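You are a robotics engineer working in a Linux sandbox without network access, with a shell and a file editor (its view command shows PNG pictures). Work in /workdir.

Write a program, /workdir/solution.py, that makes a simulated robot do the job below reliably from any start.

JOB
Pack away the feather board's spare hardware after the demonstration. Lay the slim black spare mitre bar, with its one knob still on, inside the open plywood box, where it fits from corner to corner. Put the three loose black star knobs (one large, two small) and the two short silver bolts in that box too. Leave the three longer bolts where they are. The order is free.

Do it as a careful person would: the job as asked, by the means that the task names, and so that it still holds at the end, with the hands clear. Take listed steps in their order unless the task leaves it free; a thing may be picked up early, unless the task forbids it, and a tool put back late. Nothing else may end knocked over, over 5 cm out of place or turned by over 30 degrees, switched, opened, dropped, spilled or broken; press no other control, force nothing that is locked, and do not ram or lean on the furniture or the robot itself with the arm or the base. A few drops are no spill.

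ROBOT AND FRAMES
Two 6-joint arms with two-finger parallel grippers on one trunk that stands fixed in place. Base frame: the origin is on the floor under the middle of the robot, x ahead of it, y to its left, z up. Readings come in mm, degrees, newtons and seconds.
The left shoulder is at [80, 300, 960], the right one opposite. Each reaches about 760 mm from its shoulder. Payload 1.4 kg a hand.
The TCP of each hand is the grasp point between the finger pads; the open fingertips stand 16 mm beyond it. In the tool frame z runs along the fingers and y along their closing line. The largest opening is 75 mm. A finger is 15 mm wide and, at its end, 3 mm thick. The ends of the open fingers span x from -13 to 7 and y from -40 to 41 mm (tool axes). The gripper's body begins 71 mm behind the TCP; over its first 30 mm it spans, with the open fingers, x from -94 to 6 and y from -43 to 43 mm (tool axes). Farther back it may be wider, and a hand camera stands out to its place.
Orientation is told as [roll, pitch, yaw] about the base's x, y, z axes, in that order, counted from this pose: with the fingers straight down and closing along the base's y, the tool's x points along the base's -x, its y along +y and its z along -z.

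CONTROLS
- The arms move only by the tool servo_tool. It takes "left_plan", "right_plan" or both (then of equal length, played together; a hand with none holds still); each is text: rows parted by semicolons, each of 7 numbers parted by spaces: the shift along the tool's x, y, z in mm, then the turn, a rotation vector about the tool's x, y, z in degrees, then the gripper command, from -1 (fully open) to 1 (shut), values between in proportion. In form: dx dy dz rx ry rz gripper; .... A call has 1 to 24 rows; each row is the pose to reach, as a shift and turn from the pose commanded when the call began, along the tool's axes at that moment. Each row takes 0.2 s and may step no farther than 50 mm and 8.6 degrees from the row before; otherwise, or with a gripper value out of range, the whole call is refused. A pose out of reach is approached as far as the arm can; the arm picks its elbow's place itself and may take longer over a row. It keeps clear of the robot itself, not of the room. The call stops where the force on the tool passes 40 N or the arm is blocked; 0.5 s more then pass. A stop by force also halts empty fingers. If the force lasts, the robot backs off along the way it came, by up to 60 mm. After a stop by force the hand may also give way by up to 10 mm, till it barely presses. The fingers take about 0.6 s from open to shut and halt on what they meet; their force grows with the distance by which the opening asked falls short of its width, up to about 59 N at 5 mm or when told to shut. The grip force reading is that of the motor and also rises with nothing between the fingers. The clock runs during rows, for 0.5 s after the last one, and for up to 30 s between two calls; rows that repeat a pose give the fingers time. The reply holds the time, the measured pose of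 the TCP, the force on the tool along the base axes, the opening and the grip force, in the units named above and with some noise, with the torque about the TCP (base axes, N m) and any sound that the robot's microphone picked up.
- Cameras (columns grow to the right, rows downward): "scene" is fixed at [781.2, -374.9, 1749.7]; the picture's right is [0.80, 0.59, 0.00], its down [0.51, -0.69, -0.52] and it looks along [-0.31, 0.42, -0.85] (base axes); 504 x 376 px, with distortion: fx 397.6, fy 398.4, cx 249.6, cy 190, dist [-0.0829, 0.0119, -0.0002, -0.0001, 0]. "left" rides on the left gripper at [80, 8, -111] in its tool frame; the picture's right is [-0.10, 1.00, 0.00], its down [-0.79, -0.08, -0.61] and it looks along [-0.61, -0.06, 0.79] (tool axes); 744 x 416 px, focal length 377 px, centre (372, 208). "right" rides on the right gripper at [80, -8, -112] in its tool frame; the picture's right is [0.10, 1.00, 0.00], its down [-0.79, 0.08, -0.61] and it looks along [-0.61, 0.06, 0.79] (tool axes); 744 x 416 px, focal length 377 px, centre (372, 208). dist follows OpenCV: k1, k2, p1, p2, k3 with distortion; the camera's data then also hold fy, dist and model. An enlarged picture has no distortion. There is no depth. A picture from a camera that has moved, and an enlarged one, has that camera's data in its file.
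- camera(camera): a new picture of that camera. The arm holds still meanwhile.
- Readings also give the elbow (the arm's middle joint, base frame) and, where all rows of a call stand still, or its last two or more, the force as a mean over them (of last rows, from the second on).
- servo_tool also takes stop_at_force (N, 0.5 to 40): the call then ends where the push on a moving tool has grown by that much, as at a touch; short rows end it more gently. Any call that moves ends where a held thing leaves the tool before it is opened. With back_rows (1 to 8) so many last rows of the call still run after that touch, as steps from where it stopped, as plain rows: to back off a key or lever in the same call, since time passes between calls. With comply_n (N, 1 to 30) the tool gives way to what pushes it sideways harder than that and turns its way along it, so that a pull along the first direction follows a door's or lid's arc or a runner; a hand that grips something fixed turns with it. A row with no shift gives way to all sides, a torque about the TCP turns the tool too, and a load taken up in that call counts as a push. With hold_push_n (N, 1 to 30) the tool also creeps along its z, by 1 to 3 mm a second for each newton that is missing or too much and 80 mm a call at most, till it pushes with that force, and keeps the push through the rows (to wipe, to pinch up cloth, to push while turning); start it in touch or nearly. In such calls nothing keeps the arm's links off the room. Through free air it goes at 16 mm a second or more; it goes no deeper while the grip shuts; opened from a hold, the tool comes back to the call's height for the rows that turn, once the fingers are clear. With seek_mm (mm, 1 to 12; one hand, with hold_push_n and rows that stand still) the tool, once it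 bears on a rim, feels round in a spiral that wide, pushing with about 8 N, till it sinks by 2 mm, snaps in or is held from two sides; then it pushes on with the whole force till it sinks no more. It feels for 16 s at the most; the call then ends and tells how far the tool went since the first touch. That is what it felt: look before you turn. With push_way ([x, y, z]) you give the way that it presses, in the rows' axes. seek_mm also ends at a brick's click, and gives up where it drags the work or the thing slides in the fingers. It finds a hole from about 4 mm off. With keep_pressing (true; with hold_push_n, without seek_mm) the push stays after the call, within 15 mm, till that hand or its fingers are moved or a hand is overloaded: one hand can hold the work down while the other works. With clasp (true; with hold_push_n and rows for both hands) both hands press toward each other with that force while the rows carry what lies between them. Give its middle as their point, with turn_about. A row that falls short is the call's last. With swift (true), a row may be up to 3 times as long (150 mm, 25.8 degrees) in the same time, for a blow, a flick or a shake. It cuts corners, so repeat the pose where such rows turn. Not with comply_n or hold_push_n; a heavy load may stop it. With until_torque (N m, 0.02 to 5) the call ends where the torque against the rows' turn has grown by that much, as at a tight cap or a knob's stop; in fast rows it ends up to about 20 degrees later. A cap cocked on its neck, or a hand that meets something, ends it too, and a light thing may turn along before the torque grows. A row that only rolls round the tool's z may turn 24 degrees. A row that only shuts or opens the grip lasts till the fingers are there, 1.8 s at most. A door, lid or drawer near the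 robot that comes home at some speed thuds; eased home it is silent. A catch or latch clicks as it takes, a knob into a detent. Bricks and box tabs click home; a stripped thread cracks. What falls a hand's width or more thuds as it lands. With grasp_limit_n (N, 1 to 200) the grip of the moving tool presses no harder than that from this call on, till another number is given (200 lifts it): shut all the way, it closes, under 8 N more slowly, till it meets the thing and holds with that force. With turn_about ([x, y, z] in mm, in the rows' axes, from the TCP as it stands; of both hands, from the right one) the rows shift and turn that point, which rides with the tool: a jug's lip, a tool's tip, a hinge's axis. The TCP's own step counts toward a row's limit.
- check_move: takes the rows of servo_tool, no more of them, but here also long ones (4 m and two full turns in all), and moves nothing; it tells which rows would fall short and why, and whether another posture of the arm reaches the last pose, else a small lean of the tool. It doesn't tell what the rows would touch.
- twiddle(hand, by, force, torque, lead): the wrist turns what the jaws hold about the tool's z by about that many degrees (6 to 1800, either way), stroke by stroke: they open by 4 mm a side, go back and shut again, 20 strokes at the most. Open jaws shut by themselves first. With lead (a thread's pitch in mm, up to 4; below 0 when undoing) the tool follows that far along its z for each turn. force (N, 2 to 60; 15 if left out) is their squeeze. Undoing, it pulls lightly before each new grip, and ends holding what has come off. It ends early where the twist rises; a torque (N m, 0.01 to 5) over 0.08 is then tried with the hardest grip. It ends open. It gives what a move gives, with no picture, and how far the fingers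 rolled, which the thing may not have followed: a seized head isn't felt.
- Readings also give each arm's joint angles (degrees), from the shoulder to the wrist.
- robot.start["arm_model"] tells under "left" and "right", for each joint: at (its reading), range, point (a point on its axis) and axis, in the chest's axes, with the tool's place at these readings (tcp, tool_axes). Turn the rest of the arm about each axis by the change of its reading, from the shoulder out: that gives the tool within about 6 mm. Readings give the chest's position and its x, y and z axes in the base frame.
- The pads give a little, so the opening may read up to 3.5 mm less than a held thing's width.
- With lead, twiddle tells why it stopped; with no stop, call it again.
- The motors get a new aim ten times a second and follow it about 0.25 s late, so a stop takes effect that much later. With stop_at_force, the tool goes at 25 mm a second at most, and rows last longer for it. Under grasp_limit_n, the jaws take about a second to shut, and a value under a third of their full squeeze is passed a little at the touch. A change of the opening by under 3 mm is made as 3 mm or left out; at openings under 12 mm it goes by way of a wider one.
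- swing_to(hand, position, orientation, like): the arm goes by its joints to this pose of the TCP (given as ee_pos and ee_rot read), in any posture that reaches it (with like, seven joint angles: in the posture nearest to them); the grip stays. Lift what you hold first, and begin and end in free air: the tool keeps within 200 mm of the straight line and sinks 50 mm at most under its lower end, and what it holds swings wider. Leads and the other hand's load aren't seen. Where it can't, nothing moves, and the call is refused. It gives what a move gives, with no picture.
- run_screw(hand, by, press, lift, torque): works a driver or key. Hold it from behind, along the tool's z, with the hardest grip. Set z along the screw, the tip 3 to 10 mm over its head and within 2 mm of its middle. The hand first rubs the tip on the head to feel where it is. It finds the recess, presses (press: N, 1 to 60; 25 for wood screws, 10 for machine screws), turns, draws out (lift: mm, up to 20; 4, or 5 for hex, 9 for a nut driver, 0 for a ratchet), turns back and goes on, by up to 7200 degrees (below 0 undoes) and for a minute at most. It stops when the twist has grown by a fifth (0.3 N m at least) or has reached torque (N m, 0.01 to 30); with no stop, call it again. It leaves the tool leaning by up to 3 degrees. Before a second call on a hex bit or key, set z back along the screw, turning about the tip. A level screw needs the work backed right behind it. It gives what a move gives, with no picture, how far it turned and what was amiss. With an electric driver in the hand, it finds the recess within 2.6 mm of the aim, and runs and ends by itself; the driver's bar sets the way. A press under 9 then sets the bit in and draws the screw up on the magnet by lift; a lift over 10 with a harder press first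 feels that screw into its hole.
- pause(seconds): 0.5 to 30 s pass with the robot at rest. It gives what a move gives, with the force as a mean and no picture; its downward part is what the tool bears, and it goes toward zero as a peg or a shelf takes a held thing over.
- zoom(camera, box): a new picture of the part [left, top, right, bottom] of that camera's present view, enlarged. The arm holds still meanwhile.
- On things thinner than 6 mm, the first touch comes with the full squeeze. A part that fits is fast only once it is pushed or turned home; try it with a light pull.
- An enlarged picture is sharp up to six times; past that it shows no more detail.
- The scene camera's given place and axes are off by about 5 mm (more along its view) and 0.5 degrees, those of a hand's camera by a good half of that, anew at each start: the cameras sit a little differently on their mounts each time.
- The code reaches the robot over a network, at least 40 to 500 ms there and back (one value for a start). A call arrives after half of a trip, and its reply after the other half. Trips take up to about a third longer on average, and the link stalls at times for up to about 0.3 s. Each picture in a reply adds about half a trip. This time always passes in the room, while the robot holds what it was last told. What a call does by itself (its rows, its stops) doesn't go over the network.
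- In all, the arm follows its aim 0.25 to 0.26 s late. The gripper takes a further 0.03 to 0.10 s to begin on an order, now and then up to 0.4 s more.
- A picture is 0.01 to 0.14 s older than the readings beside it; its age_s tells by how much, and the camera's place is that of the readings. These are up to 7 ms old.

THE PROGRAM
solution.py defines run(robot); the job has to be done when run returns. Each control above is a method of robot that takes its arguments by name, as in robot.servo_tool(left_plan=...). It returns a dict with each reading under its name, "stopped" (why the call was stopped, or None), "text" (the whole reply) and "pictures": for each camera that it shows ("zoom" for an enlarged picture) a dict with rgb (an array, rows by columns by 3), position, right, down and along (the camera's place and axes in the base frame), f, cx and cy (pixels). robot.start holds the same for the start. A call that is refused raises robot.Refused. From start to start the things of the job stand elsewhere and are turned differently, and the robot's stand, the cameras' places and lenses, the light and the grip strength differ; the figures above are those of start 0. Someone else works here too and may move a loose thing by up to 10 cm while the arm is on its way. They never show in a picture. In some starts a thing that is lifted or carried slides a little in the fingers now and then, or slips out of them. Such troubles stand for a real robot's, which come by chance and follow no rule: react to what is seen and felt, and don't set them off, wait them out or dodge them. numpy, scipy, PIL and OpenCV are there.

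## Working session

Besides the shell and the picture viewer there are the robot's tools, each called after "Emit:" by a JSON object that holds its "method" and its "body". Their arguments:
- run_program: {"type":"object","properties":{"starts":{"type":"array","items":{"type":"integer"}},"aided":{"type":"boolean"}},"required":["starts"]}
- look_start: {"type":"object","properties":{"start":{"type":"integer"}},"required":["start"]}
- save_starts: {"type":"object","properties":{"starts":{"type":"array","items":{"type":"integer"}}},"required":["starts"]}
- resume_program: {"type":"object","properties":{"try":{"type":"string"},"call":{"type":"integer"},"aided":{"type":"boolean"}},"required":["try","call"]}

Start 0 reads:
t: 0.0
left_ee_pos: [397.7, 299.6, 887.4]
left_ee_rot: [0.4, -0.2, -0.7]
left_contact_force: [-0.1, -1.2, 0.8]
left_moment: [0.0, 0.01, -0.01]
left_opening: 75.0
left_grasp_force: 0.1
left_joint angles: [0.3, 26.5, 0.0, 92.9, 60.3, 90.4, -0.3]
left_elbow: [197.9, 298.8, 1196.1]
right_ee_pos: [400.1, -301.6, 887.2]
right_ee_rot: [-0.5, -0.9, 0.3]
right_contact_force: [0.3, -0.2, 0.5]
right_moment: [-0.02, 0.03, -0.03]
right_opening: 75.0
right_grasp_force: 0.0
right_joint angles: [0.0, 26.4, 0.0, 93.1, 59.6, 90.5, -0.3]
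right_elbow: [197.0, -300.1, 1196.1]
chest position: [0.0, -0.1, 959.9]
chest axes: [[1.0, 0.0, 0.0], [0.0, 1.0, 0.0], [0.0, 0.0, 1.0]]
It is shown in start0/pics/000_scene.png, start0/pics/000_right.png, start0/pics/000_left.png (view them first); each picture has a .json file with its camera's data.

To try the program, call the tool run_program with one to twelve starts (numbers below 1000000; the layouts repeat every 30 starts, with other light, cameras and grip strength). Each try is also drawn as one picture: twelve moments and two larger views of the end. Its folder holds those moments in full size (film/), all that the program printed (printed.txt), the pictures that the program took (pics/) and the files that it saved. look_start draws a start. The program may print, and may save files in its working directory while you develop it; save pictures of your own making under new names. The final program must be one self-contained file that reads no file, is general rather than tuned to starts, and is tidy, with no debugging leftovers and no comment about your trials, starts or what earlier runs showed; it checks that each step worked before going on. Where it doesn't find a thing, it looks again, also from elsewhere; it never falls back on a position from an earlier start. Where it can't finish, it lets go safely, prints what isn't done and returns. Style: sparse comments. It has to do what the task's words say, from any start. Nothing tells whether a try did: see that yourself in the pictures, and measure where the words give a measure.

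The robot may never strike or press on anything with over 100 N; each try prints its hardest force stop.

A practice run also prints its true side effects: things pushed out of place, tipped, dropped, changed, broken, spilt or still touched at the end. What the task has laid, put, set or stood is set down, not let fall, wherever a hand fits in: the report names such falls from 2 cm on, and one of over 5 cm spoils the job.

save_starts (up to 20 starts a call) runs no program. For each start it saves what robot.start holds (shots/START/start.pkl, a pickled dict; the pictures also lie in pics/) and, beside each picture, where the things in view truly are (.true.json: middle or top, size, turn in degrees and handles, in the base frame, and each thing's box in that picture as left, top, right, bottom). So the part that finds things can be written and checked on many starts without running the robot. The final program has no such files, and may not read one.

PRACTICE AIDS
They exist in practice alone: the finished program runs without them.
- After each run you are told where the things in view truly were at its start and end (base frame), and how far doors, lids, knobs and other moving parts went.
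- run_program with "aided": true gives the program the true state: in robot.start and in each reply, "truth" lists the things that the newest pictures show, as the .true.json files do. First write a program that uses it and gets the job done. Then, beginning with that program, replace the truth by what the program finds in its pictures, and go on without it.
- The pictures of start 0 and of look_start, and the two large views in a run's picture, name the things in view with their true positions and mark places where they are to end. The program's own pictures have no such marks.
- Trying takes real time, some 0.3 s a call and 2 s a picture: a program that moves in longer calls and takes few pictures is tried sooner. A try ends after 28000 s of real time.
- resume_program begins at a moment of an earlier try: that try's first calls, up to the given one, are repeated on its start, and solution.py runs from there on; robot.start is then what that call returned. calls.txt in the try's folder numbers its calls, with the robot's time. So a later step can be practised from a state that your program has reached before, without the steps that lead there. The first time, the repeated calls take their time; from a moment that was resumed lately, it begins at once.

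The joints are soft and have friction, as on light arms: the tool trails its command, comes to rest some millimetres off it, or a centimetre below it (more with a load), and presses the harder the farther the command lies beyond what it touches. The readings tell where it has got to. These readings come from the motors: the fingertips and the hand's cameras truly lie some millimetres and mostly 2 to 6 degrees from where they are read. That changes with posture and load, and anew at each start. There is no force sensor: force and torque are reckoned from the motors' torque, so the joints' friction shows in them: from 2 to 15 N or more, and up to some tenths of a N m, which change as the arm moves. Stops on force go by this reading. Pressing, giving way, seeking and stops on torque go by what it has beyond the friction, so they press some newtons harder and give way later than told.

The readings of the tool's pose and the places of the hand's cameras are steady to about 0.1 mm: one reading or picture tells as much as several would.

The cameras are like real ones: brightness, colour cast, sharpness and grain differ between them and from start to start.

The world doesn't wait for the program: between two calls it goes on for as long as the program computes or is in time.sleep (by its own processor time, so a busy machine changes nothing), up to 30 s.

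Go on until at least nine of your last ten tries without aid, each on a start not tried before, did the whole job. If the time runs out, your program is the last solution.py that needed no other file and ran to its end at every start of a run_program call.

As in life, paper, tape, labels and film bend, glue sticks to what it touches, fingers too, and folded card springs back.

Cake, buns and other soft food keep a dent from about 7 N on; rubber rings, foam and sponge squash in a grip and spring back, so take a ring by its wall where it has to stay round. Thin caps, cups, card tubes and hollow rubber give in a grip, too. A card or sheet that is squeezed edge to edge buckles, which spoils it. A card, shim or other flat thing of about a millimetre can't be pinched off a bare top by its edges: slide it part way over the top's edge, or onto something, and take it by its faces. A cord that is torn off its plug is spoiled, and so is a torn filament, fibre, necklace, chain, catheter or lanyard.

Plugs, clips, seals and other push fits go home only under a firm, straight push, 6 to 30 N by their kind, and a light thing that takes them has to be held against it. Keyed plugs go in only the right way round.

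```bash
cd /workdir; ls -laR . | head -50; cat start0/pics/*.json; nproc; free -g; python3 -c "import cv2, scipy, numpy; print(cv2.__version__, scipy.__version__, numpy.__version__)"; pip list 2>/dev/null
```

```text
.:
total 16
drwxr-xr-x  4 agent agent 4096 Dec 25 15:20 .
drwxr-xr-x 22 root  root  4096 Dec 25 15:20 ..
drwxr-xr-x  2 agent agent 4096 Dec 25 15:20 pics
drwxr-xr-x  3 agent agent 4096 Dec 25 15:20 start0

./pics:
total 8
drwxr-xr-x 2 agent agent 4096 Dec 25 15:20 .
drwxr-xr-x 4 agent agent 4096 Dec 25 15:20 ..

./start0:
total 12
drwxr-xr-x 3 agent agent 4096 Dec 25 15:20 .
drwxr-xr-x 4 agent agent 4096 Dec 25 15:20 ..
drwxr-xr-x 2 agent agent 4096 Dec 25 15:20 pics

./start0/pics:
total 1212
drwxr-xr-x 2 agent agent   4096 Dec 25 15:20 .
drwxr-xr-x 3 agent agent   4096 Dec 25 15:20 ..
-rw-r--r-- 1 agent agent    196 Jan  1  1970 000_left.json
-rw-r--r-- 1 agent agent 450956 Jan  1  1970 000_left.png
-rw-r--r-- 1 agent agent    195 Jan  1  1970 000_right.json
-rw-r--r-- 1 agent agent 463867 Jan  1  1970 000_right.png
-rw-r--r-- 1 agent agent    275 Jan  1  1970 000_scene.json
-rw-r--r-- 1 agent agent 295729 Jan  1  1970 000_scene.png
{"position": [317.6, 308.3, 998.4], "right": [0.1078, 0.9941, 0.0084], "down": [0.7831, -0.0901, 0.6154], "along": [0.6125, -0.0597, -0.7882], "f": 377.3, "cx": 372.0, "cy": 208.0, "age_s": 0.031}{"position": [317.9, -309.5, 998.7], "right": [-0.1039, 0.9946, -0.01], "down": [0.7763, 0.0875, 0.6244], "along": [0.6218, 0.0571, -0.7811], "f": 377.3, "cx": 372.0, "cy": 208.0, "age_s": 0.048}{"position": [781.2, -374.9, 1749.7], "right": [0.8037, 0.595, 0.0], "down": [0.5072, -0.6851, -0.5229], "along": [-0.3111, 0.4203, -0.8524], "f": 397.6, "cx": 249.6, "cy": 190.0, "fy": 398.4, "dist": [-0.0829, 0.0119, -0.0002, -0.0001, 0], "model":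 "radial", "age_s": 0.079}2
               total        used        free      shared  buff/cache   available
Mem:               3           0           3           0           0           3
Swap:              0           0           0
4.12.0 1.16.1 2.3.5
```

View /workdir/start0/pics/000_scene.png

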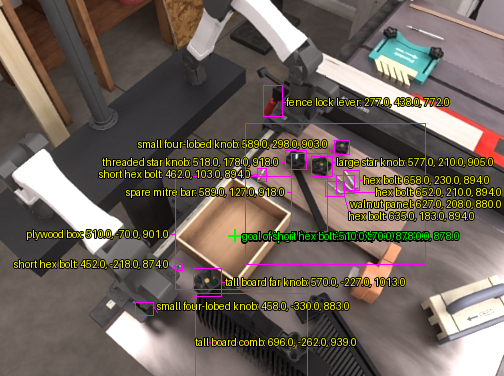

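View /workdir/start0/pics/000_right.png

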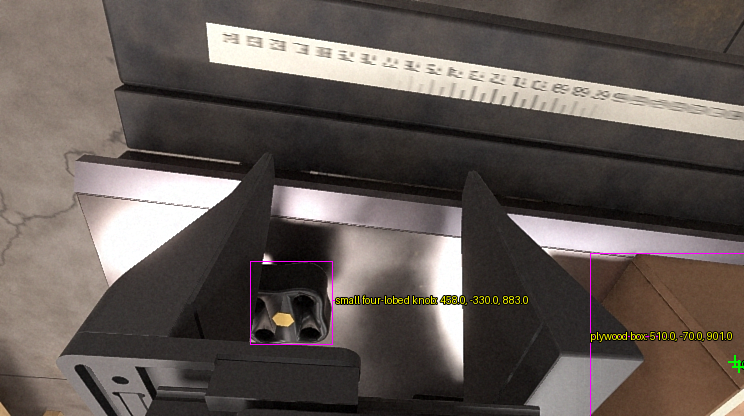

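View /workdir/start0/pics/000_left.png

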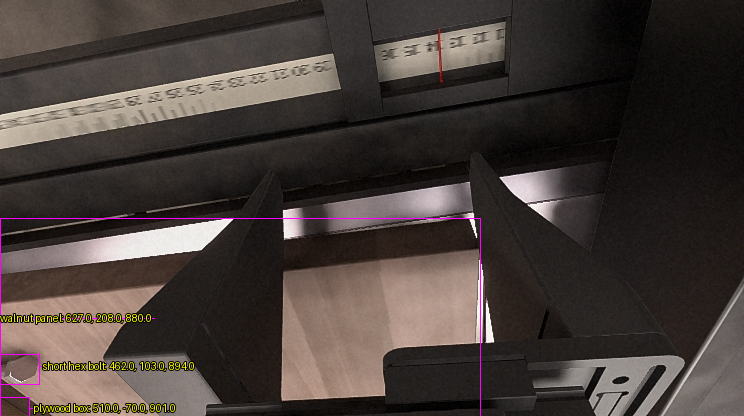

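Emit:
{"method": "save_starts", "body": {"starts": [0,1,2,3,4,5,6,7,8,9,10,11,12,13,14,15,16,17,18,19]}}

```text
shots/0: start.pkl, pics/000_scene.true.json, pics/000_right.true.json, pics/000_left.true.json
shots/1: start.pkl, pics/000_scene.true.json, pics/000_right.true.json, pics/000_left.true.json
shots/2: start.pkl, pics/000_scene.true.json, pics/000_right.true.json, pics/000_left.true.json
shots/3: start.pkl, pics/000_scene.true.json, pics/000_right.true.json, pics/000_left.true.json
shots/4: start.pkl, pics/000_scene.true.json, pics/000_right.true.json, pics/000_left.true.json
shots/5: start.pkl, pics/000_scene.true.json, pics/000_right.true.json, pics/000_left.true.json
shots/6: start.pkl, pics/000_scene.true.json, pics/000_right.true.json, pics/000_left.true.json
shots/7: start.pkl, pics/000_scene.true.json, pics/000_right.true.json, pics/000_left.true.json
shots/8: start.pkl, pics/000_scene.true.json, pics/000_right.true.json, pics/000_left.true.json
shots/9: start.pkl, pics/000_scene.true.json, pics/000_right.true.json, pics/000_left.true.json
shots/10: start.pkl, pics/000_scene.true.json, pics/000_right.true.json, pics/000_left.true.json
shots/11: start.pkl, pics/000_scene.true.json, pics/000_right.true.json, pics/000_left.true.json
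shots/12: start.pkl, pics/000_scene.true.json, pics/000_right.true.json, pics/000_left.true.json
shots/13: start.pkl, pics/000_scene.true.json, pics/000_right.true.json, pics/000_left.true.json
shots/14: start.pkl, pics/000_scene.true.json, pics/000_right.true.json, pics/000_left.true.json
shots/15: start.pkl, pics/000_scene.true.json, pics/000_right.true.json, pics/000_left.true.json
shots/16: start.pkl, pics/000_scene.true.json, pics/000_right.true.json, pics/000_left.true.json
shots/17: start.pkl, pics/000_scene.true.json, pics/000_right.true.json, pics/000_left.true.json
shots/18: start.pkl, pics/000_scene.true.json, pics/000_right.true.json, pics/000_left.true.json
shots/19: start.pkl, pics/000_scene.true.json, pics/000_right.true.json, pics/000_left.true.json
```

Emit:
{"method": "look_start", "body": {"start": 1}}

```text
t: 0.0
left_ee_pos: [305.0, 302.3, 885.2]
left_ee_rot: [0.3, 0.1, 0.1]
left_contact_force: [-0.1, -0.3, -0.7]
left_moment: [0.0, 0.0, -0.04]
left_opening: 75.0
left_grasp_force: 0.1
left_joint angles: [-0.3, 7.9, 0.0, 118.3, 53.9, 90.3, -0.2]
left_elbow: [116.1, 300.0, 1222.0]
right_ee_pos: [397.6, -302.1, 884.9]
right_ee_rot: [0.0, -0.2, -0.1]
right_contact_force: [-0.2, -0.5, -0.9]
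right_moment: [-0.02, -0.03, 0.04]
right_opening: 75.0
right_grasp_force: 0.0
right_joint angles: [-0.3, 26.7, 0.0, 93.3, 59.8, 90.0, -0.2]
right_elbow: [199.1, -300.9, 1196.0]
chest position: [-0.1, -0.2, 960.1]
chest axes: [[1.0, 0.0, 0.0], [0.0, 1.0, 0.0], [0.0, 0.0, 1.0]]
pictures: runs/002_start1/pics/000_scene.png, runs/002_start1/pics/000_right.png, runs/002_start1/pics/000_left.png
```

Emit:
{"method": "save_starts", "body": {"starts": [20,21,22,23,24,25,26,27,28,29,30,31,32,33,34,35,36,37,38,39]}}

```text
shots/20: start.pkl, pics/000_scene.true.json, pics/000_right.true.json, pics/000_left.true.json
shots/21: start.pkl, pics/000_scene.true.json, pics/000_right.true.json, pics/000_left.true.json
shots/22: start.pkl, pics/000_scene.true.json, pics/000_right.true.json, pics/000_left.true.json
shots/23: start.pkl, pics/000_scene.true.json, pics/000_right.true.json, pics/000_left.true.json
shots/24: start.pkl, pics/000_scene.true.json, pics/000_right.true.json, pics/000_left.true.json
shots/25: start.pkl, pics/000_scene.true.json, pics/000_right.true.json, pics/000_left.true.json
shots/26: start.pkl, pics/000_scene.true.json, pics/000_right.true.json, pics/000_left.true.json
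shots/27: start.pkl, pics/000_scene.true.json, pics/000_right.true.json, pics/000_left.true.json
shots/28: start.pkl, pics/000_scene.true.json, pics/000_right.true.json, pics/000_left.true.json
shots/29: start.pkl, pics/000_scene.true.json, pics/000_right.true.json, pics/000_left.true.json
shots/30: start.pkl, pics/000_scene.true.json, pics/000_right.true.json, pics/000_left.true.json
shots/31: start.pkl, pics/000_scene.true.json, pics/000_right.true.json, pics/000_left.true.json
shots/32: start.pkl, pics/000_scene.true.json, pics/000_right.true.json, pics/000_left.true.json
shots/33: start.pkl, pics/000_scene.true.json, pics/000_right.true.json, pics/000_left.true.json
shots/34: start.pkl, pics/000_scene.true.json, pics/000_right.true.json, pics/000_left.true.json
shots/35: start.pkl, pics/000_scene.true.json, pics/000_right.true.json, pics/000_left.true.json
shots/36: start.pkl, pics/000_scene.true.json, pics/000_right.true.json, pics/000_left.true.json
shots/37: start.pkl, pics/000_scene.true.json, pics/000_right.true.json, pics/000_left.true.json
shots/38: start.pkl, pics/000_scene.true.json, pics/000_right.true.json, pics/000_left.true.json
shots/39: start.pkl, pics/000_scene.true.json, pics/000_right.true.json, pics/000_left.true.json
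```

```bash
cd /workdir; ls -R shots/0; cat shots/0/pics/000_scene.true.json; echo; cat shots/0/pics/000_right.true.json; echo; python3 -c "
import pickle,pprint
s=pickle.load(open('shots/0/start.pkl','rb'))
for k,v in s.items():
    if k=='pictures':
        for c,p in v.items():
            print(c,{a:(b if a!='rgb' else b.shape) for a,b in p.items()})
    else: print(k, ':', v)
"
```

```text
shots/0:
pics
start.pkl

shots/0/pics:
000_left.json
000_left.png
000_left.true.json
000_right.json
000_right.png
000_right.true.json
000_scene.json
000_scene.png
000_scene.true.json
{"time_s": 0.0, "things": [{"name": "spare mitre bar", "centre": [589.0, 127.0, 918.0], "size": [215.0, 19.0, 56.0], "yaw": 144.0, "tilt": 0, "foot_top_z": [890.0, 946.0], "box": [291, 153, 327, 231]}, {"name": "plywood box", "top": [510.0, -70.0, 875.0], "size": [194.0, 160.0], "yaw": 90.0}, {"name": "large star knob", "centre": [577.0, 210.0, 905.0], "size": [52.0, 53.0, 30.0], "yaw": 110.0, "tilt": 0, "foot_top_z": [890.0, 920.0], "handles": [[578.0, 208.0, 911.0]], "box": [311, 156, 332, 176]}, {"name": "plywood box", "centre": [510.0, -70.0, 901.0], "size": [210.0, 175.0, 63.0], "yaw": 90.0, "tilt": 0, "foot_top_z": [870.0, 933.0], "box": [175, 176, 291, 289]}, {"name": "small four-lobed knob", "centre": [458.0, -330.0, 883.0], "size": [44.0, 44.0, 27.0], "yaw": 56.0, "tilt": 0, "foot_top_z": [870.0, 897.0], "handles": [[458.0, -330.0, 889.0]], "box": [135, 302, 153, 315]}, {"name": "small four-lobed knob", "centre": [589.0, 298.0, 903.0], "size": [44.0, 44.0, 27.0], "yaw": 71.0, "tilt": 0, "foot_top_z": [890.0, 917.0], "handles": [[589.0, 298.0, 909.0]], "box": [334, 140, 349, 154]}, {"name": "short hex bolt", "centre": [462.0, 103.0, 894.0], "size": [13.0, 11.0, 34.0], "yaw": 179.0, "tilt": 95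, "foot_top_z": [884.0, 904.0], "box": [257, 168, 266, 181]}, {"name": "short hex bolt", "centre": [452.0, -218.0, 874.0], "size": [13.0, 11.0, 34.0], "yaw": -180.0, "tilt": 95, "foot_top_z": [865.0, 884.0], "box": [175, 263, 182, 270]}, {"name": "threaded star knob", "centre": [518.0, 178.0, 918.0], "size": [53.0, 50.0, 26.0], "yaw": 144.0, "tilt": 0, "foot_top_z": [905.0, 931.0], "handles": [[518.0, 178.0, 923.0]], "box": [285, 150, 306, 169]}, {"name": "fence lock lever", "centre": [277.0, 438.0, 772.0], "handles": [[266.0, 438.0, 739.0]], "moves": "turns", "axis": [0.0, 1.0, 0.0], "pivot": [298.0, 438.0, 835.0], "now": -0.0, "shut_open": [0.0, 70.0], "box": [263, 85, 282, 116]}, {"name": "tall board far knob", "centre": [570.0, -227.0, 1013.0], "handles": [[570.0, -227.0, 1014.0]], "moves": "turns", "axis": [0.0, 0.0, -1.0], "pivot": [570.0, -227.0, 998.0], "now": 0.0, "shut_open": [0.0, 270.0], "box": [193, 268, 221, 296]}, {"name": "walnut panel", "centre": [627.0, 208.0, 880.0], "size": [246.0, 406.0, 20.0], "yaw": 88.0, "tilt": 0, "foot_top_z": [870.0, 890.0], "box": [245, 123, 425, 264]}, {"name": "hex bolt", "centre": [635.0, 183.0, 894.0], "size": [13.0, 11.0, 55.0], "yaw": -94.0, "tilt": 93, "foot_top_z": [885.0, 904.0], "box": [325, 181, 344, 196]}, {"name": "hex bolt", "centre": [658.0, 230.0, 894.0], "size": [13.0, 11.0, 60.0], "yaw": -116.0, "tilt": 93, "foot_top_z": [885.0, 904.0], "box": [343, 170, 359, 190]}, {"name": "hex bolt", "centre": [652.0, 210.0, 894.0], "size": [13.0, 11.0, 60.0], "yaw": -102.0, "tilt": 93, "foot_top_z": [885.0, 904.0], "box": [336, 175, 354, 193]}, {"name": "tall board comb", "centre": [696.0, -262.0, 939.0], "moves": "slides", "axis": [0.83, 0.56, 0.0], "now": 0.0, "shut_open": [0.0, 9.0], "box": [195, 293, 307, 388]}]}
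{"time_s": 0.0, "things": [{"name": "spare mitre bar", "centre": [589.0, 127.0, 918.0], "size": [215.0, 19.0, 56.0], "yaw": 144.0, "tilt": 0, "foot_top_z": [890.0, 946.0]}, {"name": "plywood box", "top": [510.0, -70.0, 875.0], "size": [194.0, 160.0], "yaw": 90.0}, {"name": "large star knob", "centre": [577.0, 210.0, 905.0], "size": [52.0, 53.0, 30.0], "yaw": 110.0, "tilt": 0, "foot_top_z": [890.0, 920.0], "handles": [[578.0, 208.0, 911.0]]}, {"name": "plywood box", "centre": [510.0, -70.0, 901.0], "size": [210.0, 175.0, 63.0], "yaw": 90.0, "tilt": 0, "foot_top_z": [870.0, 933.0], "box": [590, 253, 744, 416]}, {"name": "small four-lobed knob", "centre": [458.0, -330.0, 883.0], "size": [44.0, 44.0, 27.0], "yaw": 56.0, "tilt": 0, "foot_top_z": [870.0, 897.0], "handles": [[458.0, -330.0, 889.0]], "box": [250, 261, 332, 344]}, {"name": "small four-lobed knob", "centre": [589.0, 298.0, 903.0], "size": [44.0, 44.0, 27.0], "yaw": 71.0, "tilt": 0, "foot_top_z": [890.0, 917.0], "handles": [[589.0, 298.0, 909.0]]}, {"name": "short hex bolt", "centre": [462.0, 103.0, 894.0], "size": [13.0, 11.0, 34.0], "yaw": 179.0, "tilt": 95, "foot_top_z": [884.0, 904.0]}, {"name": "short hex bolt", "centre": [452.0, -218.0, 874.0], "size": [13.0, 11.0, 34.0], "yaw": -180.0, "tilt": 95, "foot_top_z": [865.0, 884.0]}, {"name": "threaded star knob", "centre": [518.0, 178.0, 918.0], "size": [53.0, 50.0, 26.0], "yaw": 144.0, "tilt": 0, "foot_top_z": [905.0, 931.0], "handles": [[518.0, 178.0, 923.0]]}, {"name": "fence lock lever", "centre": [277.0, 438.0, 772.0], "handles": [[266.0, 438.0, 739.0]], "moves": "turns", "axis": [0.0, 1.0, 0.0], "pivot": [298.0, 438.0, 835.0], "now": -0.0, "shut_open": [0.0, 70.0]}, {"name": "tall board far knob", "centre": [570.0, -227.0, 1013.0], "handles": [[570.0, -227.0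, 1014.0]], "moves": "turns", "axis": [0.0, 0.0, -1.0], "pivot": [570.0, -227.0, 998.0], "now": 0.0, "shut_open": [0.0, 270.0]}, {"name": "walnut panel", "centre": [627.0, 208.0, 880.0], "size": [246.0, 406.0, 20.0], "yaw": 88.0, "tilt": 0, "foot_top_z": [870.0, 890.0]}, {"name": "hex bolt", "centre": [635.0, 183.0, 894.0], "size": [13.0, 11.0, 55.0], "yaw": -94.0, "tilt": 93, "foot_top_z": [885.0, 904.0]}, {"name": "hex bolt", "centre": [658.0, 230.0, 894.0], "size": [13.0, 11.0, 60.0], "yaw": -116.0, "tilt": 93, "foot_top_z": [885.0, 904.0]}, {"name": "hex bolt", "centre": [652.0, 210.0, 894.0], "size": [13.0, 11.0, 60.0], "yaw": -102.0, "tilt": 93, "foot_top_z": [885.0, 904.0]}, {"name": "tall board comb", "centre": [696.0, -262.0, 939.0], "moves": "slides", "axis": [0.83, 0.56, 0.0], "now": 0.0, "shut_open": [0.0, 9.0]}]}
stopped : None
text : t: 0.0
left_ee_pos: [397.7, 299.6, 887.4]
left_ee_rot: [0.4, -0.2, -0.7]
left_contact_force: [-0.1, -1.2, 0.8]
left_moment: [0.0, 0.01, -0.01]
left_opening: 75.0
left_grasp_force: 0.1
left_joint angles: [0.3, 26.5, 0.0, 92.9, 60.3, 90.4, -0.3]
left_elbow: [197.9, 298.8, 1196.1]
right_ee_pos: [400.1, -301.6, 887.2]
right_ee_rot: [-0.5, -0.9, 0.3]
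right_contact_force: [0.3, -0.2, 0.5]
right_moment: [-0.02, 0.03, -0.03]
right_opening: 75.0
right_grasp_force: 0.0
right_joint angles: [0.0, 26.4, 0.0, 93.1, 59.6, 90.5, -0.3]
right_elbow: [197.0, -300.1, 1196.1]
chest position: [0.0, -0.1, 959.9]
chest axes: [[1.0, 0.0, 0.0], [0.0, 1.0, 0.0], [0.0, 0.0, 1.0]]
t : 0.0
left_ee_pos : [397.7, 299.6, 887.4]
left_ee_rot : [0.4, -0.2, -0.7]
left_contact_force : [-0.1, -1.2, 0.8]
left_moment : [0.0, 0.01, -0.01]
left_opening : 75.0
left_grasp_force : 0.1
left_joint angles : [0.3, 26.5, 0.0, 92.9, 60.3, 90.4, -0.3]
left_elbow : [197.9, 298.8, 1196.1]
right_ee_pos : [400.1, -301.6, 887.2]
right_ee_rot : [-0.5, -0.9, 0.3]
right_contact_force : [0.3, -0.2, 0.5]
right_moment : [-0.02, 0.03, -0.03]
right_opening : 75.0
right_grasp_force : 0.0
right_joint angles : [0.0, 26.4, 0.0, 93.1, 59.6, 90.5, -0.3]
right_elbow : [197.0, -300.1, 1196.1]
chest position : [0.0, -0.1, 959.9]
chest axes : [[1.0, 0.0, 0.0], [0.0, 1.0, 0.0], [0.0, 0.0, 1.0]]
scene {'position': array([ 781.2, -374.9, 1749.7]), 'right': array([0.8037, 0.595 , 0.    ]), 'down': array([ 0.5072, -0.6851, -0.5229]), 'along': array([-0.3111,  0.4203, -0.8524]), 'f': 397.6, 'cx': 249.6, 'cy': 190.0, 'fy': 398.4, 'dist': array([-0.0829,  0.0119, -0.0002, -0.0001,  0.    ]), 'model': 'radial', 'age_s': 0.079, 'rgb': (376, 504, 3)}
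right {'position': array([ 317.9, -309.5,  998.7]), 'right': array([-0.1039,  0.9946, -0.01  ]), 'down': array([0.7763, 0.0875, 0.6244]), 'along': array([ 0.6218,  0.0571, -0.7811]), 'f': 377.3, 'cx': 372.0, 'cy': 208.0, 'age_s': 0.048, 'rgb': (416, 744, 3)}
left {'position': array([317.6, 308.3, 998.4]), 'right': array([0.1078, 0.9941, 0.0084]), 'down': array([ 0.7831, -0.0901,  0.6154]), 'along': array([ 0.6125, -0.0597, -0.7882]), 'f': 377.3, 'cx': 372.0, 'cy': 208.0, 'age_s': 0.031, 'rgb': (416, 744, 3)}
arm_model : {'left': {'at': [0.35, 26.54, 0.0, 92.94, 60.28, 90.44, -0.31], 'range': [[-148.0, 173.0], [-88.0, 118.0], [0.0, 0.0], [2.0, 175.0], [-88.0, 88.0], [2.0, 178.0], [-118.0, 118.0]], 'point': [[60.0, 300.0, -40.9], [80.0, 299.9, 0.0], [80.0, 299.9, 0.0], [198.0, 299.1, 236.2], [440.8, 297.7, 167.8], [480.6, 297.4, 94.0], [441.2, 298.0, 58.5]], 'axis': [[0.0, 0.0, -1.0], [0.0061, 1.0, 0.0], [0.0, 0.0, 0.0], [0.0061, 1.0, 0.0], [0.0061, 1.0, 0.0], [1.0, -0.0061, 0.0042], [-0.0043, -0.0077, 1.0]], 'slides': [False, False, False, False, False, False, False], 'tcp': [397.8, 299.5, -72.6], 'tool_axes': [[-0.9999, 0.0115, -0.0042], [0.0115, 0.9999, 0.0078], [0.0043, 0.0077, -1.0]]}, 'right': {'at': [0.0, 26.41, 0.0, 93.07, 59.59, 90.49, -0.31], 'range': [[-148.0, 173.0], [-88.0, 118.0], [0.0, 0.0], [2.0, 175.0], [-88.0, 88.0], [2.0, 178.0], [-118.0, 118.0]], 'point': [[60.0, -300.0, -40.9], [80.0, -300.0, 0.0], [80.0, -300.0, 0.0], [197.4, -300.0, 236.5], [440.2, -300.0, 168.1], [480.9, -300.0, 94.8], [442.0, -300.3, 58.8]], 'axis': [[0.0, 0.0, 1.0], [0.0001, 1.0, 0.0], [0.0, 0.0, 0.0], [0.0001, 1.0, 0.0], [0.0001, 1.0, 0.0], [-0.9999, 0.0001, -0.0162], [0.0162, -0.0085, -0.9998]], 'slides': [False, False, False, False, False, False, False], 'tcp': [400.1, -301.7,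 -72.8], 'tool_axes': [[-0.9999, -0.0054, -0.0162], [-0.0053, 1.0, -0.0086], [0.0162, -0.0085, -0.9998]]}}
```

```bash
cd /workdir; mkdir -p tmp; cat > tmp/mont.py <<'E'
import pickle, numpy as np, cv2, sys
from PIL import Image
def load(i): return pickle.load(open(f'shots/{i}/start.pkl','rb'))
im=load(0)['pictures']['scene']['rgb']
Image.fromarray(im).resize((1512,1128),Image.LANCZOS).save('tmp/s0.png')
for g in range(0,30,6):
    ims=[cv2.resize(load(i)['pictures']['scene']['rgb'],None,fx=1.3,fy=1.3,interpolation=cv2.INTER_CUBIC) for i in range(g,g+6)]
    Image.fromarray(np.vstack([np.hstack(ims[:3]),np.hstack(ims[3:])])).save(f'tmp/m{g}.png')
E
python3 tmp/mont.py
python3 - <<'E'
import json,pickle,numpy as np
for i in range(32):
    t=json.load(open(f'/workdir/shots/{i}/pics/000_scene.true.json'))['things']
    s=pickle.load(open(f'/workdir/shots/{i}/start.pkl','rb'))
    print('==',i,s['left_ee_pos'],s['right_ee_pos'],s['pictures']['scene']['position'], s['chest position'])
    print('   ','; '.join(f"{x['name'].replace('four-lobed ','').replace(' hex','').replace(' star','')[:14]} {[int(v) for v in x['centre']]} {int(x.get('yaw',0))}" for x in sorted(t,key=lambda x:x['name']) if 'centre' in x and x['name'] not in('fence lock lever','tall board comb')))
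E
```

```text
== 0 [397.7, 299.6, 887.4] [400.1, -301.6, 887.2] [ 781.2 -374.9 1749.7] [0.0, -0.1, 959.9]
    hex bolt [635, 183, 894] -94; hex bolt [658, 230, 894] -116; hex bolt [652, 210, 894] -102; large knob [577, 210, 905] 110; plywood box [510, -70, 901] 90; short bolt [462, 103, 894] 179; short bolt [452, -218, 874] -180; small knob [458, -330, 883] 56; small knob [589, 298, 903] 71; spare mitre ba [589, 127, 918] 144; tall board far [570, -227, 1013] 0; threaded knob [518, 178, 918] 144; walnut panel [627, 208, 880] 88
== 1 [305.0, 302.3, 885.2] [397.6, -302.1, 884.9] [1427.6  -80.5 1700. ] [-0.1, -0.2, 960.1]
    hold-down arm [672, -179, 1041] 0; large knob [577, 260, 905] 110; plywood box [506, -27, 901] 94; short bolt [462, 153, 894] 179; short bolt [452, -168, 874] -180; small knob [462, -278, 883] 138; small knob [448, 324, 903] 105; spare mitre ba [589, 177, 918] 144; tall black fea [697, -177, 944] -180; tall board far [570, -177, 1013] 0; tall board sid [675, -154, 930] 0; threaded knob [518, 228, 918] 144; walnut panel [627, 258, 880] 88
== 2 [306.2, 297.7, 885.7] [398.2, -303.0, 885.0] [ 864.7 -337.9 1751.3] [0.1, -0.0, 959.9]
    hex bolt [635, 233, 894] -94; hold-down arm [672, -179, 1041] 0; large knob [577, 260, 905] 110; plywood box [550, -17, 901] -92; short bolt [462, 153, 894] 179; short bolt [452, -168, 874] -180; small knob [588, -307, 883] -29; small knob [579, 342, 903] -19; spare mitre ba [589, 177, 918] 144; tall black fea [697, -177, 944] -180; tall board far [570, -177, 1013] 0; threaded knob [518, 228, 918] 144; walnut panel [627, 258, 880] 88
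== 3 [393.8, 302.1, 891.1] [396.7, -297.9, 884.8] [ 939.5 -102.9 1776. ] [0.0, 0.1, 960.0]
    hex bolt [635, 233, 894] -94; hex bolt [652, 260, 894] -102; hex bolt [658, 280, 894] -116; large knob [577, 260, 905] 110; plywood box [510, -20, 901] 90; short bolt [462, 153, 894] 179; short bolt [452, -168, 874] -180; small knob [480, -346, 883] -64; small knob [557, 359, 903] 119; spare mitre ba [589, 177, 918] 144; tall board far [570, -177, 1013] 0; tall board sid [675, -154, 930] 0; threaded knob [518, 228, 918] 144; walnut panel [627, 258, 880] 88
== 4 [398.1, 299.6, 886.0] [398.6, -301.0, 885.3] [ 895.5  228.3 1750.9] [-0.1, -0.0, 960.0]
    hex bolt [635, 183, 894] -94; hex bolt [658, 230, 894] -116; hex bolt [652, 210, 894] -102; large knob [577, 210, 905] 110; plywood box [591, -73, 901] 176; short bolt [462, 103, 894] 179; short bolt [452, -218, 874] -180; small knob [514, -377, 883] 109; small knob [575, 297, 903] 89; spare mitre ba [589, 127, 918] 144; tall board far [570, -227, 1013] 0; tall board sid [675, -204, 930] 0; threaded knob [518, 178, 918] 144; walnut panel [627, 208, 880] 88
== 5 [303.1, 300.5, 886.2] [398.0, -303.3, 885.2] [ 130.4  468.3 1745.6] [0.1, -0.2, 960.2]
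    hold-down arm [672, -179, 1041] 0; large knob [577, 260, 905] 110; plywood box [510, -20, 901] 90; short bolt [462, 153, 894] 179; short bolt [452, -168, 874] -180; small knob [561, -328, 883] -87; small knob [468, 346, 903] 123; spare mitre ba [589, 177, 918] 144; tall black fea [697, -177, 944] -180; tall board far [570, -177, 1013] 0; tall board sid [675, -154, 930] 0; threaded knob [518, 228, 918] 144; walnut panel [627, 258, 880] 88
== 6 [306.2, 302.8, 885.9] [398.3, -301.0, 885.0] [ 999.5  262.6 1643.1] [-0.1, 0.0, 959.9]
    hold-down arm [672, -179, 1041] 0; large knob [577, 260, 905] 110; plywood box [528, -8, 901] 176; short bolt [462, 153, 894] 179; short bolt [452, -168, 874] -180; small knob [486, -314, 883] 13; small knob [510, 330, 903] 3; spare mitre ba [589, 177, 918] 144; tall black fea [697, -177, 944] -180; tall board far [570, -177, 1013] 0; tall board sid [675, -154, 930] 0; threaded knob [518, 228, 918] 144; walnut panel [627, 258, 880] 88
== 7 [396.6, 300.8, 885.1] [397.0, -297.7, 884.4] [ 540.8  573.5 1765. ] [-0.1, -0.0, 960.0]
    hex bolt [685, 283, 894] -94; hex bolt [702, 310, 894] -102; hex bolt [708, 330, 894] -116; large knob [627, 310, 905] 110; plywood box [551, 34, 901] -171; short bolt [512, 203, 894] 179; short bolt [502, -118, 874] -180; small knob [551, -180, 883] -28; small knob [511, 394, 903] -140; spare mitre ba [639, 227, 918] 144; tall board far [620, -127, 1013] 0; threaded knob [568, 278, 918] 144; walnut panel [677, 308, 880] 88
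== 8 [398.1, 301.2, 885.6] [398.2, -297.1, 884.4] [1025.9 -432.1 1615.3] [-0.0, 0.1, 959.9]
    hex bolt [685, 183, 894] -94; hex bolt [708, 230, 894] -116; hex bolt [702, 210, 894] -102; large knob [627, 210, 905] 110; plywood board [644, 553, 879] 90; plywood box [608, -63, 901] -88; short bolt [512, 103, 894] 179; short bolt [502, -218, 874] -180; small knob [628, -335, 883] 156; small knob [570, 309, 903] 30; spare mitre ba [639, 127, 918] 144; tall board far [620, -227, 1013] 0; threaded knob [568, 178, 918] 144; walnut panel [677, 208, 880] 88
== 9 [397.9, 300.4, 886.3] [396.9, -300.0, 885.5] [1183.1  -89.1 1524.1] [-0.1, 0.1, 960.0]
    hex bolt [685, 233, 894] -94; hex bolt [702, 260, 894] -102; hex bolt [708, 280, 894] -116; large knob [627, 260, 905] 110; plywood box [623, -21, 901] -176; short bolt [512, 153, 894] 179; short bolt [502, -168, 874] -180; small knob [522, -299, 883] -46; small knob [547, 320, 903] 152; spare mitre ba [639, 177, 918] 144; tall board far [620, -177, 1013] 0; tall board sid [725, -154, 930] 0; threaded knob [568, 228, 918] 144; walnut panel [677, 258, 880] 88
== 10 [397.6, 299.7, 885.7] [397.6, -302.7, 884.6] [ 720.6  499.8 1707.3] [-0.1, 0.0, 960.1]
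    hex bolt [685, 183, 894] -94; hex bolt [702, 210, 894] -102; hex bolt [708, 230, 894] -116; large knob [627, 210, 905] 110; plywood box [597, -60, 901] 172; short bolt [512, 103, 894] 179; short bolt [502, -218, 874] -180; small knob [548, -375, 883] 152; small knob [619, 304, 903] 53; spare mitre ba [639, 127, 918] 144; tall board far [620, -227, 1013] 0; tall board sid [725, -204, 930] 0; threaded knob [568, 178, 918] 144; walnut panel [677, 208, 880] 88
== 11 [305.8, 299.9, 885.8] [397.4, -299.4, 885.5] [ 203.5  450.4 1788.5] [-0.0, -0.0, 960.2]
    hold-down arm [672, -179, 1041] 0; large knob [577, 260, 905] 110; plywood box [510, -20, 901] 90; short bolt [462, 153, 894] 179; short bolt [452, -168, 874] -180; small knob [597, -313, 883] -143; small knob [560, 334, 903] 89; spare mitre ba [589, 177, 918] 144; tall black fea [697, -177, 944] -180; tall board far [570, -177, 1013] 0; tall board sid [675, -154, 930] 0; threaded knob [518, 228, 918] 144; walnut panel [627, 258, 880] 88
== 12 [397.1, 302.8, 885.8] [397.9, -300.8, 884.8] [ 869.2 -358.4 1734.8] [0.1, 0.1, 960.0]
    hex bolt [685, 183, 894] -94; hex bolt [708, 230, 894] -116; hex bolt [702, 210, 894] -102; large knob [627, 210, 905] 110; plywood board [644, 553, 879] 90; plywood box [579, -69, 901] -7; short bolt [512, 103, 894] 179; short bolt [502, -218, 874] -180; small knob [603, -315, 883] -92; small knob [503, 292, 903] -69; spare mitre ba [639, 127, 918] 144; tall board far [620, -227, 1013] 0; threaded knob [568, 178, 918] 144; walnut panel [677, 208, 880] 88
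== 13 [306.4, 298.4, 885.2] [399.2, -303.0, 884.6] [ 551.6  792.6 2035.6] [0.0, -0.1, 959.8]
    hex bolt [635, 283, 894] -94; hex bolt [652, 310, 894] -102; large knob [577, 310, 905] 110; plywood box [547, 39, 901] 2; short bolt [462, 203, 894] 179; short bolt [452, -118, 874] -180; small knob [541, -231, 883] -161; small knob [553, 408, 903] -122; spare mitre ba [589, 227, 918] 144; tall board far [570, -127, 1013] 0; tall board sid [675, -104, 930] 0; threaded knob [518, 278, 918] 144; walnut panel [627, 308, 880] 88
== 14 [305.0, 300.0, 884.8] [395.8, -297.2, 884.6] [ 949.4  420.8 1660.3] [0.1, 0.0, 959.9]
    hex bolt [635, 283, 894] -94; hex bolt [652, 310, 894] -102; large knob [577, 310, 905] 110; plywood box [508, 49, 901] 175; short bolt [462, 203, 894] 179; short bolt [452, -118, 874] -180; small knob [467, -237, 883] -20; small knob [497, 401, 903] -174; spare mitre ba [589, 227, 918] 144; tall black fea [697, -127, 944] -180; tall board far [570, -127, 1013] 0; tall board sid [675, -104, 930] 0; threaded knob [518, 278, 918] 144; walnut panel [627, 308, 880] 88
== 15 [306.3, 299.8, 885.0] [305.5, -298.5, 884.2] [ 500.8 -526.3 1688.5] [0.1, -0.1, 960.0]
    hex bolt [585, 283, 894] -94; hex bolt [602, 310, 894] -102; hex bolt [608, 330, 894] -116; large knob [527, 310, 905] 110; plywood box [469, 37, 901] 167; short bolt [412, 203, 894] 179; short bolt [402, -118, 874] -180; small knob [401, -174, 883] -4; small knob [498, 396, 903] -154; spare mitre ba [539, 227, 918] 144; tall board far [520, -127, 1013] 0; threaded knob [468, 278, 918] 144; walnut panel [577, 308, 880] 88
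== 16 [305.8, 300.1, 885.0] [305.9, -300.9, 884.8] [ 834.3 -228.4 1743.8] [-0.0, 0.1, 959.8]
    hex bolt [585, 233, 894] -94; hex bolt [602, 260, 894] -102; hex bolt [608, 280, 894] -116; large knob [527, 260, 905] 110; plywood box [547, -30, 901] 3; short bolt [412, 153, 894] 179; short bolt [402, -168, 874] -180; small knob [501, -272, 883] 38; small knob [418, 334, 903] -90; spare mitre ba [539, 177, 918] 144; tall board far [520, -177, 1013] 0; tall board sid [625, -154, 930] 0; threaded knob [468, 228, 918] 144; walnut panel [577, 258, 880] 88
== 17 [396.3, 300.9, 886.5] [394.3, -300.7, 885.5] [ 984.5 -204.5 1743.5] [0.1, -0.0, 960.0]
    hex bolt [635, 183, 894] -94; hex bolt [658, 230, 894] -116; hex bolt [652, 210, 894] -102; large knob [577, 210, 905] 110; plywood box [510, -70, 901] 90; short bolt [462, 103, 894] 179; short bolt [452, -218, 874] -180; small knob [593, -373, 883] -50; small knob [500, 268, 903] -111; spare mitre ba [589, 127, 918] 144; tall board far [570, -227, 1013] 0; tall board sid [675, -204, 930] 0; threaded knob [518, 178, 918] 144; walnut panel [627, 208, 880] 88
== 18 [389.2, 221.6, 886.5] [398.2, -300.5, 885.1] [1033.6  -32.  1684.2] [-0.1, -0.1, 960.2]
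    hex bolt [635, 133, 894] -94; hex bolt [652, 160, 894] -102; hex bolt [658, 180, 894] -116; large knob [577, 160, 905] 110; plywood box [569, -125, 901] -11; short bolt [462, 53, 894] 179; short bolt [452, -268, 874] -180; small knob [431, -401, 883] 4; small knob [513, 261, 903] -59; spare mitre ba [589, 77, 918] 144; tall board far [570, -277, 1013] 0; tall board sid [675, -254, 930] 0; threaded knob [518, 128, 918] 144; walnut panel [627, 158, 880] 88
== 19 [308.5, 298.4, 884.7] [393.9, -297.7, 884.5] [1105.1   43.9 1630.8] [0.0, -0.1, 960.1]
    hex bolt [635, 283, 894] -94; hex bolt [652, 310, 894] -102; large knob [577, 310, 905] 110; plywood box [536, 1, 901] 0; short bolt [462, 203, 894] 179; short bolt [452, -118, 874] -180; small knob [508, -282, 883] 45; small knob [493, 402, 903] 29; spare mitre ba [589, 227, 918] 144; tall black fea [697, -127, 944] -180; tall board far [570, -127, 1013] 0; tall board sid [675, -104, 930] 0; threaded knob [518, 278, 918] 144; walnut panel [627, 308, 880] 88
== 20 [307.5, 297.8, 884.7] [396.5, -299.0, 884.3] [1058.4   -0.  1636.5] [0.1, 0.0, 960.0]
    hex bolt [635, 233, 894] -94; large knob [577, 260, 905] 110; plywood box [484, -28, 901] 89; short bolt [462, 153, 894] 179; short bolt [452, -168, 874] -180; small knob [484, -288, 883] -13; small knob [530, 348, 903] 163; spare mitre ba [589, 177, 918] 144; tall black fea [697, -177, 944] -180; tall board far [570, -177, 1013] 0; tall board sid [675, -154, 930] 0; threaded knob [518, 228, 918] 144; walnut panel [627, 258, 880] 88
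== 21 [307.2, 299.0, 885.7] [397.9, -298.2, 884.6] [1050.1  126.4 1677.6] [-0.1, -0.0, 960.1]
    hold-down arm [672, -179, 1041] 0; large knob [577, 260, 905] 110; plywood box [510, -20, 901] 90; short bolt [462, 153, 894] 179; short bolt [452, -168, 874] -180; small knob [579, -343, 883] 16; small knob [501, 309, 903] -13; spare mitre ba [589, 177, 918] 144; tall black fea [697, -177, 944] -180; tall board far [570, -177, 1013] 0; tall board sid [675, -154, 930] 0; threaded knob [518, 228, 918] 144; walnut panel [627, 258, 880] 88
== 22 [397.5, 299.7, 884.2] [398.7, -298.6, 884.3] [1204.  -724.5 1674.1] [-0.0, 0.0, 960.0]
    hex bolt [685, 233, 894] -94; hex bolt [702, 260, 894] -102; hex bolt [708, 280, 894] -116; hold-down arm [722, -179, 1041] 0; large knob [627, 260, 905] 110; plywood box [577, -31, 901] -11; short bolt [512, 153, 894] 179; short bolt [502, -168, 874] -180; small knob [625, -275, 883] -57; small knob [494, 261, 903] 80; spare mitre ba [639, 177, 918] 144; tall black fea [747, -177, 944] -180; tall board far [620, -177, 1013] 0; threaded knob [568, 228, 918] 144; walnut panel [677, 258, 880] 88
== 23 [306.0, 300.6, 885.7] [397.1, -300.2, 884.8] [1087.8   30.8 1671. ] [-0.1, -0.1, 959.9]
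    hold-down arm [672, -179, 1041] 0; large knob [577, 260, 905] 110; plywood box [510, -20, 901] 90; short bolt [462, 153, 894] 179; short bolt [452, -168, 874] -180; small knob [572, -339, 883] -78; small knob [487, 346, 903] 71; spare mitre ba [589, 177, 918] 144; tall black fea [697, -177, 944] -180; tall board far [570, -177, 1013] 0; tall board sid [675, -154, 930] 0; threaded knob [518, 228, 918] 144; walnut panel [627, 258, 880] 88
== 24 [302.7, 300.1, 889.3] [398.3, -297.1, 885.4] [1140.1 -126.8 1489.2] [-0.1, 0.1, 960.2]
    hold-down arm [672, -179, 1041] 0; large knob [577, 260, 905] 110; plywood box [510, -20, 901] 90; short bolt [462, 153, 894] 179; short bolt [452, -168, 874] -180; small knob [506, -249, 883] 19; small knob [460, 348, 903] -98; spare mitre ba [589, 177, 918] 144; tall black fea [697, -177, 944] -180; tall board far [570, -177, 1013] 0; tall board sid [675, -154, 930] 0; threaded knob [518, 228, 918] 144; walnut panel [627, 258, 880] 88
== 25 [306.6, 298.7, 885.0] [396.7, -298.8, 884.5] [ 799.3  606.9 1576.3] [-0.0, -0.0, 960.0]
    hold-down arm [672, -179, 1041] 0; large knob [577, 260, 905] 110; plywood box [518, -9, 901] 6; short bolt [462, 153, 894] 179; short bolt [452, -168, 874] -180; small knob [484, -302, 883] -110; small knob [570, 355, 903] -66; spare mitre ba [589, 177, 918] 144; tall black fea [697, -177, 944] -180; tall board far [570, -177, 1013] 0; tall board sid [675, -154, 930] 0; threaded knob [518, 228, 918] 144; walnut panel [627, 258, 880] 88
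== 26 [306.7, 300.9, 885.4] [397.5, -300.9, 884.5] [ 835.6 -262.5 1757.6] [-0.0, -0.1, 960.2]
    hex bolt [635, 283, 894] -94; hex bolt [652, 310, 894] -102; large knob [577, 310, 905] 110; plywood box [510, 30, 901] 90; short bolt [462, 203, 894] 179; short bolt [452, -118, 874] -180; small knob [497, -261, 883] 152; small knob [451, 394, 903] -66; spare mitre ba [589, 227, 918] 144; tall black fea [697, -127, 944] -180; tall board far [570, -127, 1013] 0; threaded knob [518, 278, 918] 144; walnut panel [627, 308, 880] 88
== 27 [399.9, 300.5, 885.4] [393.7, -297.0, 884.1] [ 608.3 -558.9 1723.6] [0.2, 0.1, 960.2]
    hex bolt [685, 233, 894] -94; hex bolt [702, 260, 894] -102; hex bolt [708, 280, 894] -116; large knob [627, 260, 905] 110; plywood box [591, -36, 901] 3; short bolt [512, 153, 894] 179; short bolt [502, -168, 874] -180; small knob [543, -344, 883] -150; small knob [542, 363, 903] -25; spare mitre ba [639, 177, 918] 144; tall board far [620, -177, 1013] 0; threaded knob [568, 228, 918] 144; walnut panel [677, 258, 880] 88
== 28 [304.8, 300.1, 884.3] [306.4, -298.1, 884.4] [ 800.8  473.1 1652.7] [-0.0, -0.0, 960.0]
    hex bolt [585, 233, 894] -94; hex bolt [602, 260, 894] -102; hex bolt [608, 280, 894] -116; large knob [527, 260, 905] 110; plywood box [470, -32, 901] 10; short bolt [412, 153, 894] 179; small knob [447, -266, 883] 57; small knob [505, 342, 903] -98; spare mitre ba [539, 177, 918] 144; tall board far [520, -177, 1013] 0; tall board sid [625, -154, 930] 0; threaded knob [468, 228, 918] 144; walnut panel [577, 258, 880] 88
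== 29 [397.0, 298.0, 885.2] [397.4, -299.4, 884.7] [1030.9   60.9 1746.6] [-0.2, 0.1, 959.9]
    hex bolt [685, 283, 894] -94; hex bolt [702, 310, 894] -102; hex bolt [708, 330, 894] -116; large knob [627, 310, 905] 110; plywood box [635, 35, 901] -91; short bolt [512, 203, 894] 179; short bolt [502, -118, 874] -180; small knob [651, -208, 883] -2; small knob [591, 402, 903] 85; spare mitre ba [639, 227, 918] 144; tall board far [620, -127, 1013] 0; threaded knob [568, 278, 918] 144; walnut panel [677, 308, 880] 88
== 30 [398.0, 300.3, 887.2] [399.9, -300.0, 886.9] [1177.3 -446.8 1902.5] [-0.1, -0.1, 960.0]
    hex bolt [635, 183, 894] -94; hex bolt [658, 230, 894] -116; hex bolt [652, 210, 894] -102; large knob [577, 210, 905] 110; plywood board [594, 553, 879] 90; plywood box [510, -70, 901] 90; short bolt [462, 103, 894] 179; small knob [460, -332, 883] 54; small knob [589, 298, 903] 71; spare mitre ba [589, 127, 918] 144; tall black fea [697, -227, 944] -180; tall board far [570, -227, 1013] 0; threaded knob [518, 178, 918] 144; walnut panel [627, 208, 880] 88
== 31 [305.6, 302.0, 885.6] [397.9, -303.0, 884.9] [ 938.4   19.6 1728.1] [-0.0, 0.0, 960.1]
    hold-down arm [672, -179, 1041] 0; large knob [577, 260, 905] 110; plywood box [506, -27, 901] 94; short bolt [462, 153, 894] 179; short bolt [452, -168, 874] -180; small knob [462, -278, 883] 138; small knob [448, 324, 903] 105; spare mitre ba [589, 177, 918] 144; tall black fea [697, -177, 944] -180; tall board far [570, -177, 1013] 0; tall board sid [675, -154, 930] 0; threaded knob [518, 228, 918] 144; walnut panel [627, 258, 880] 88
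```

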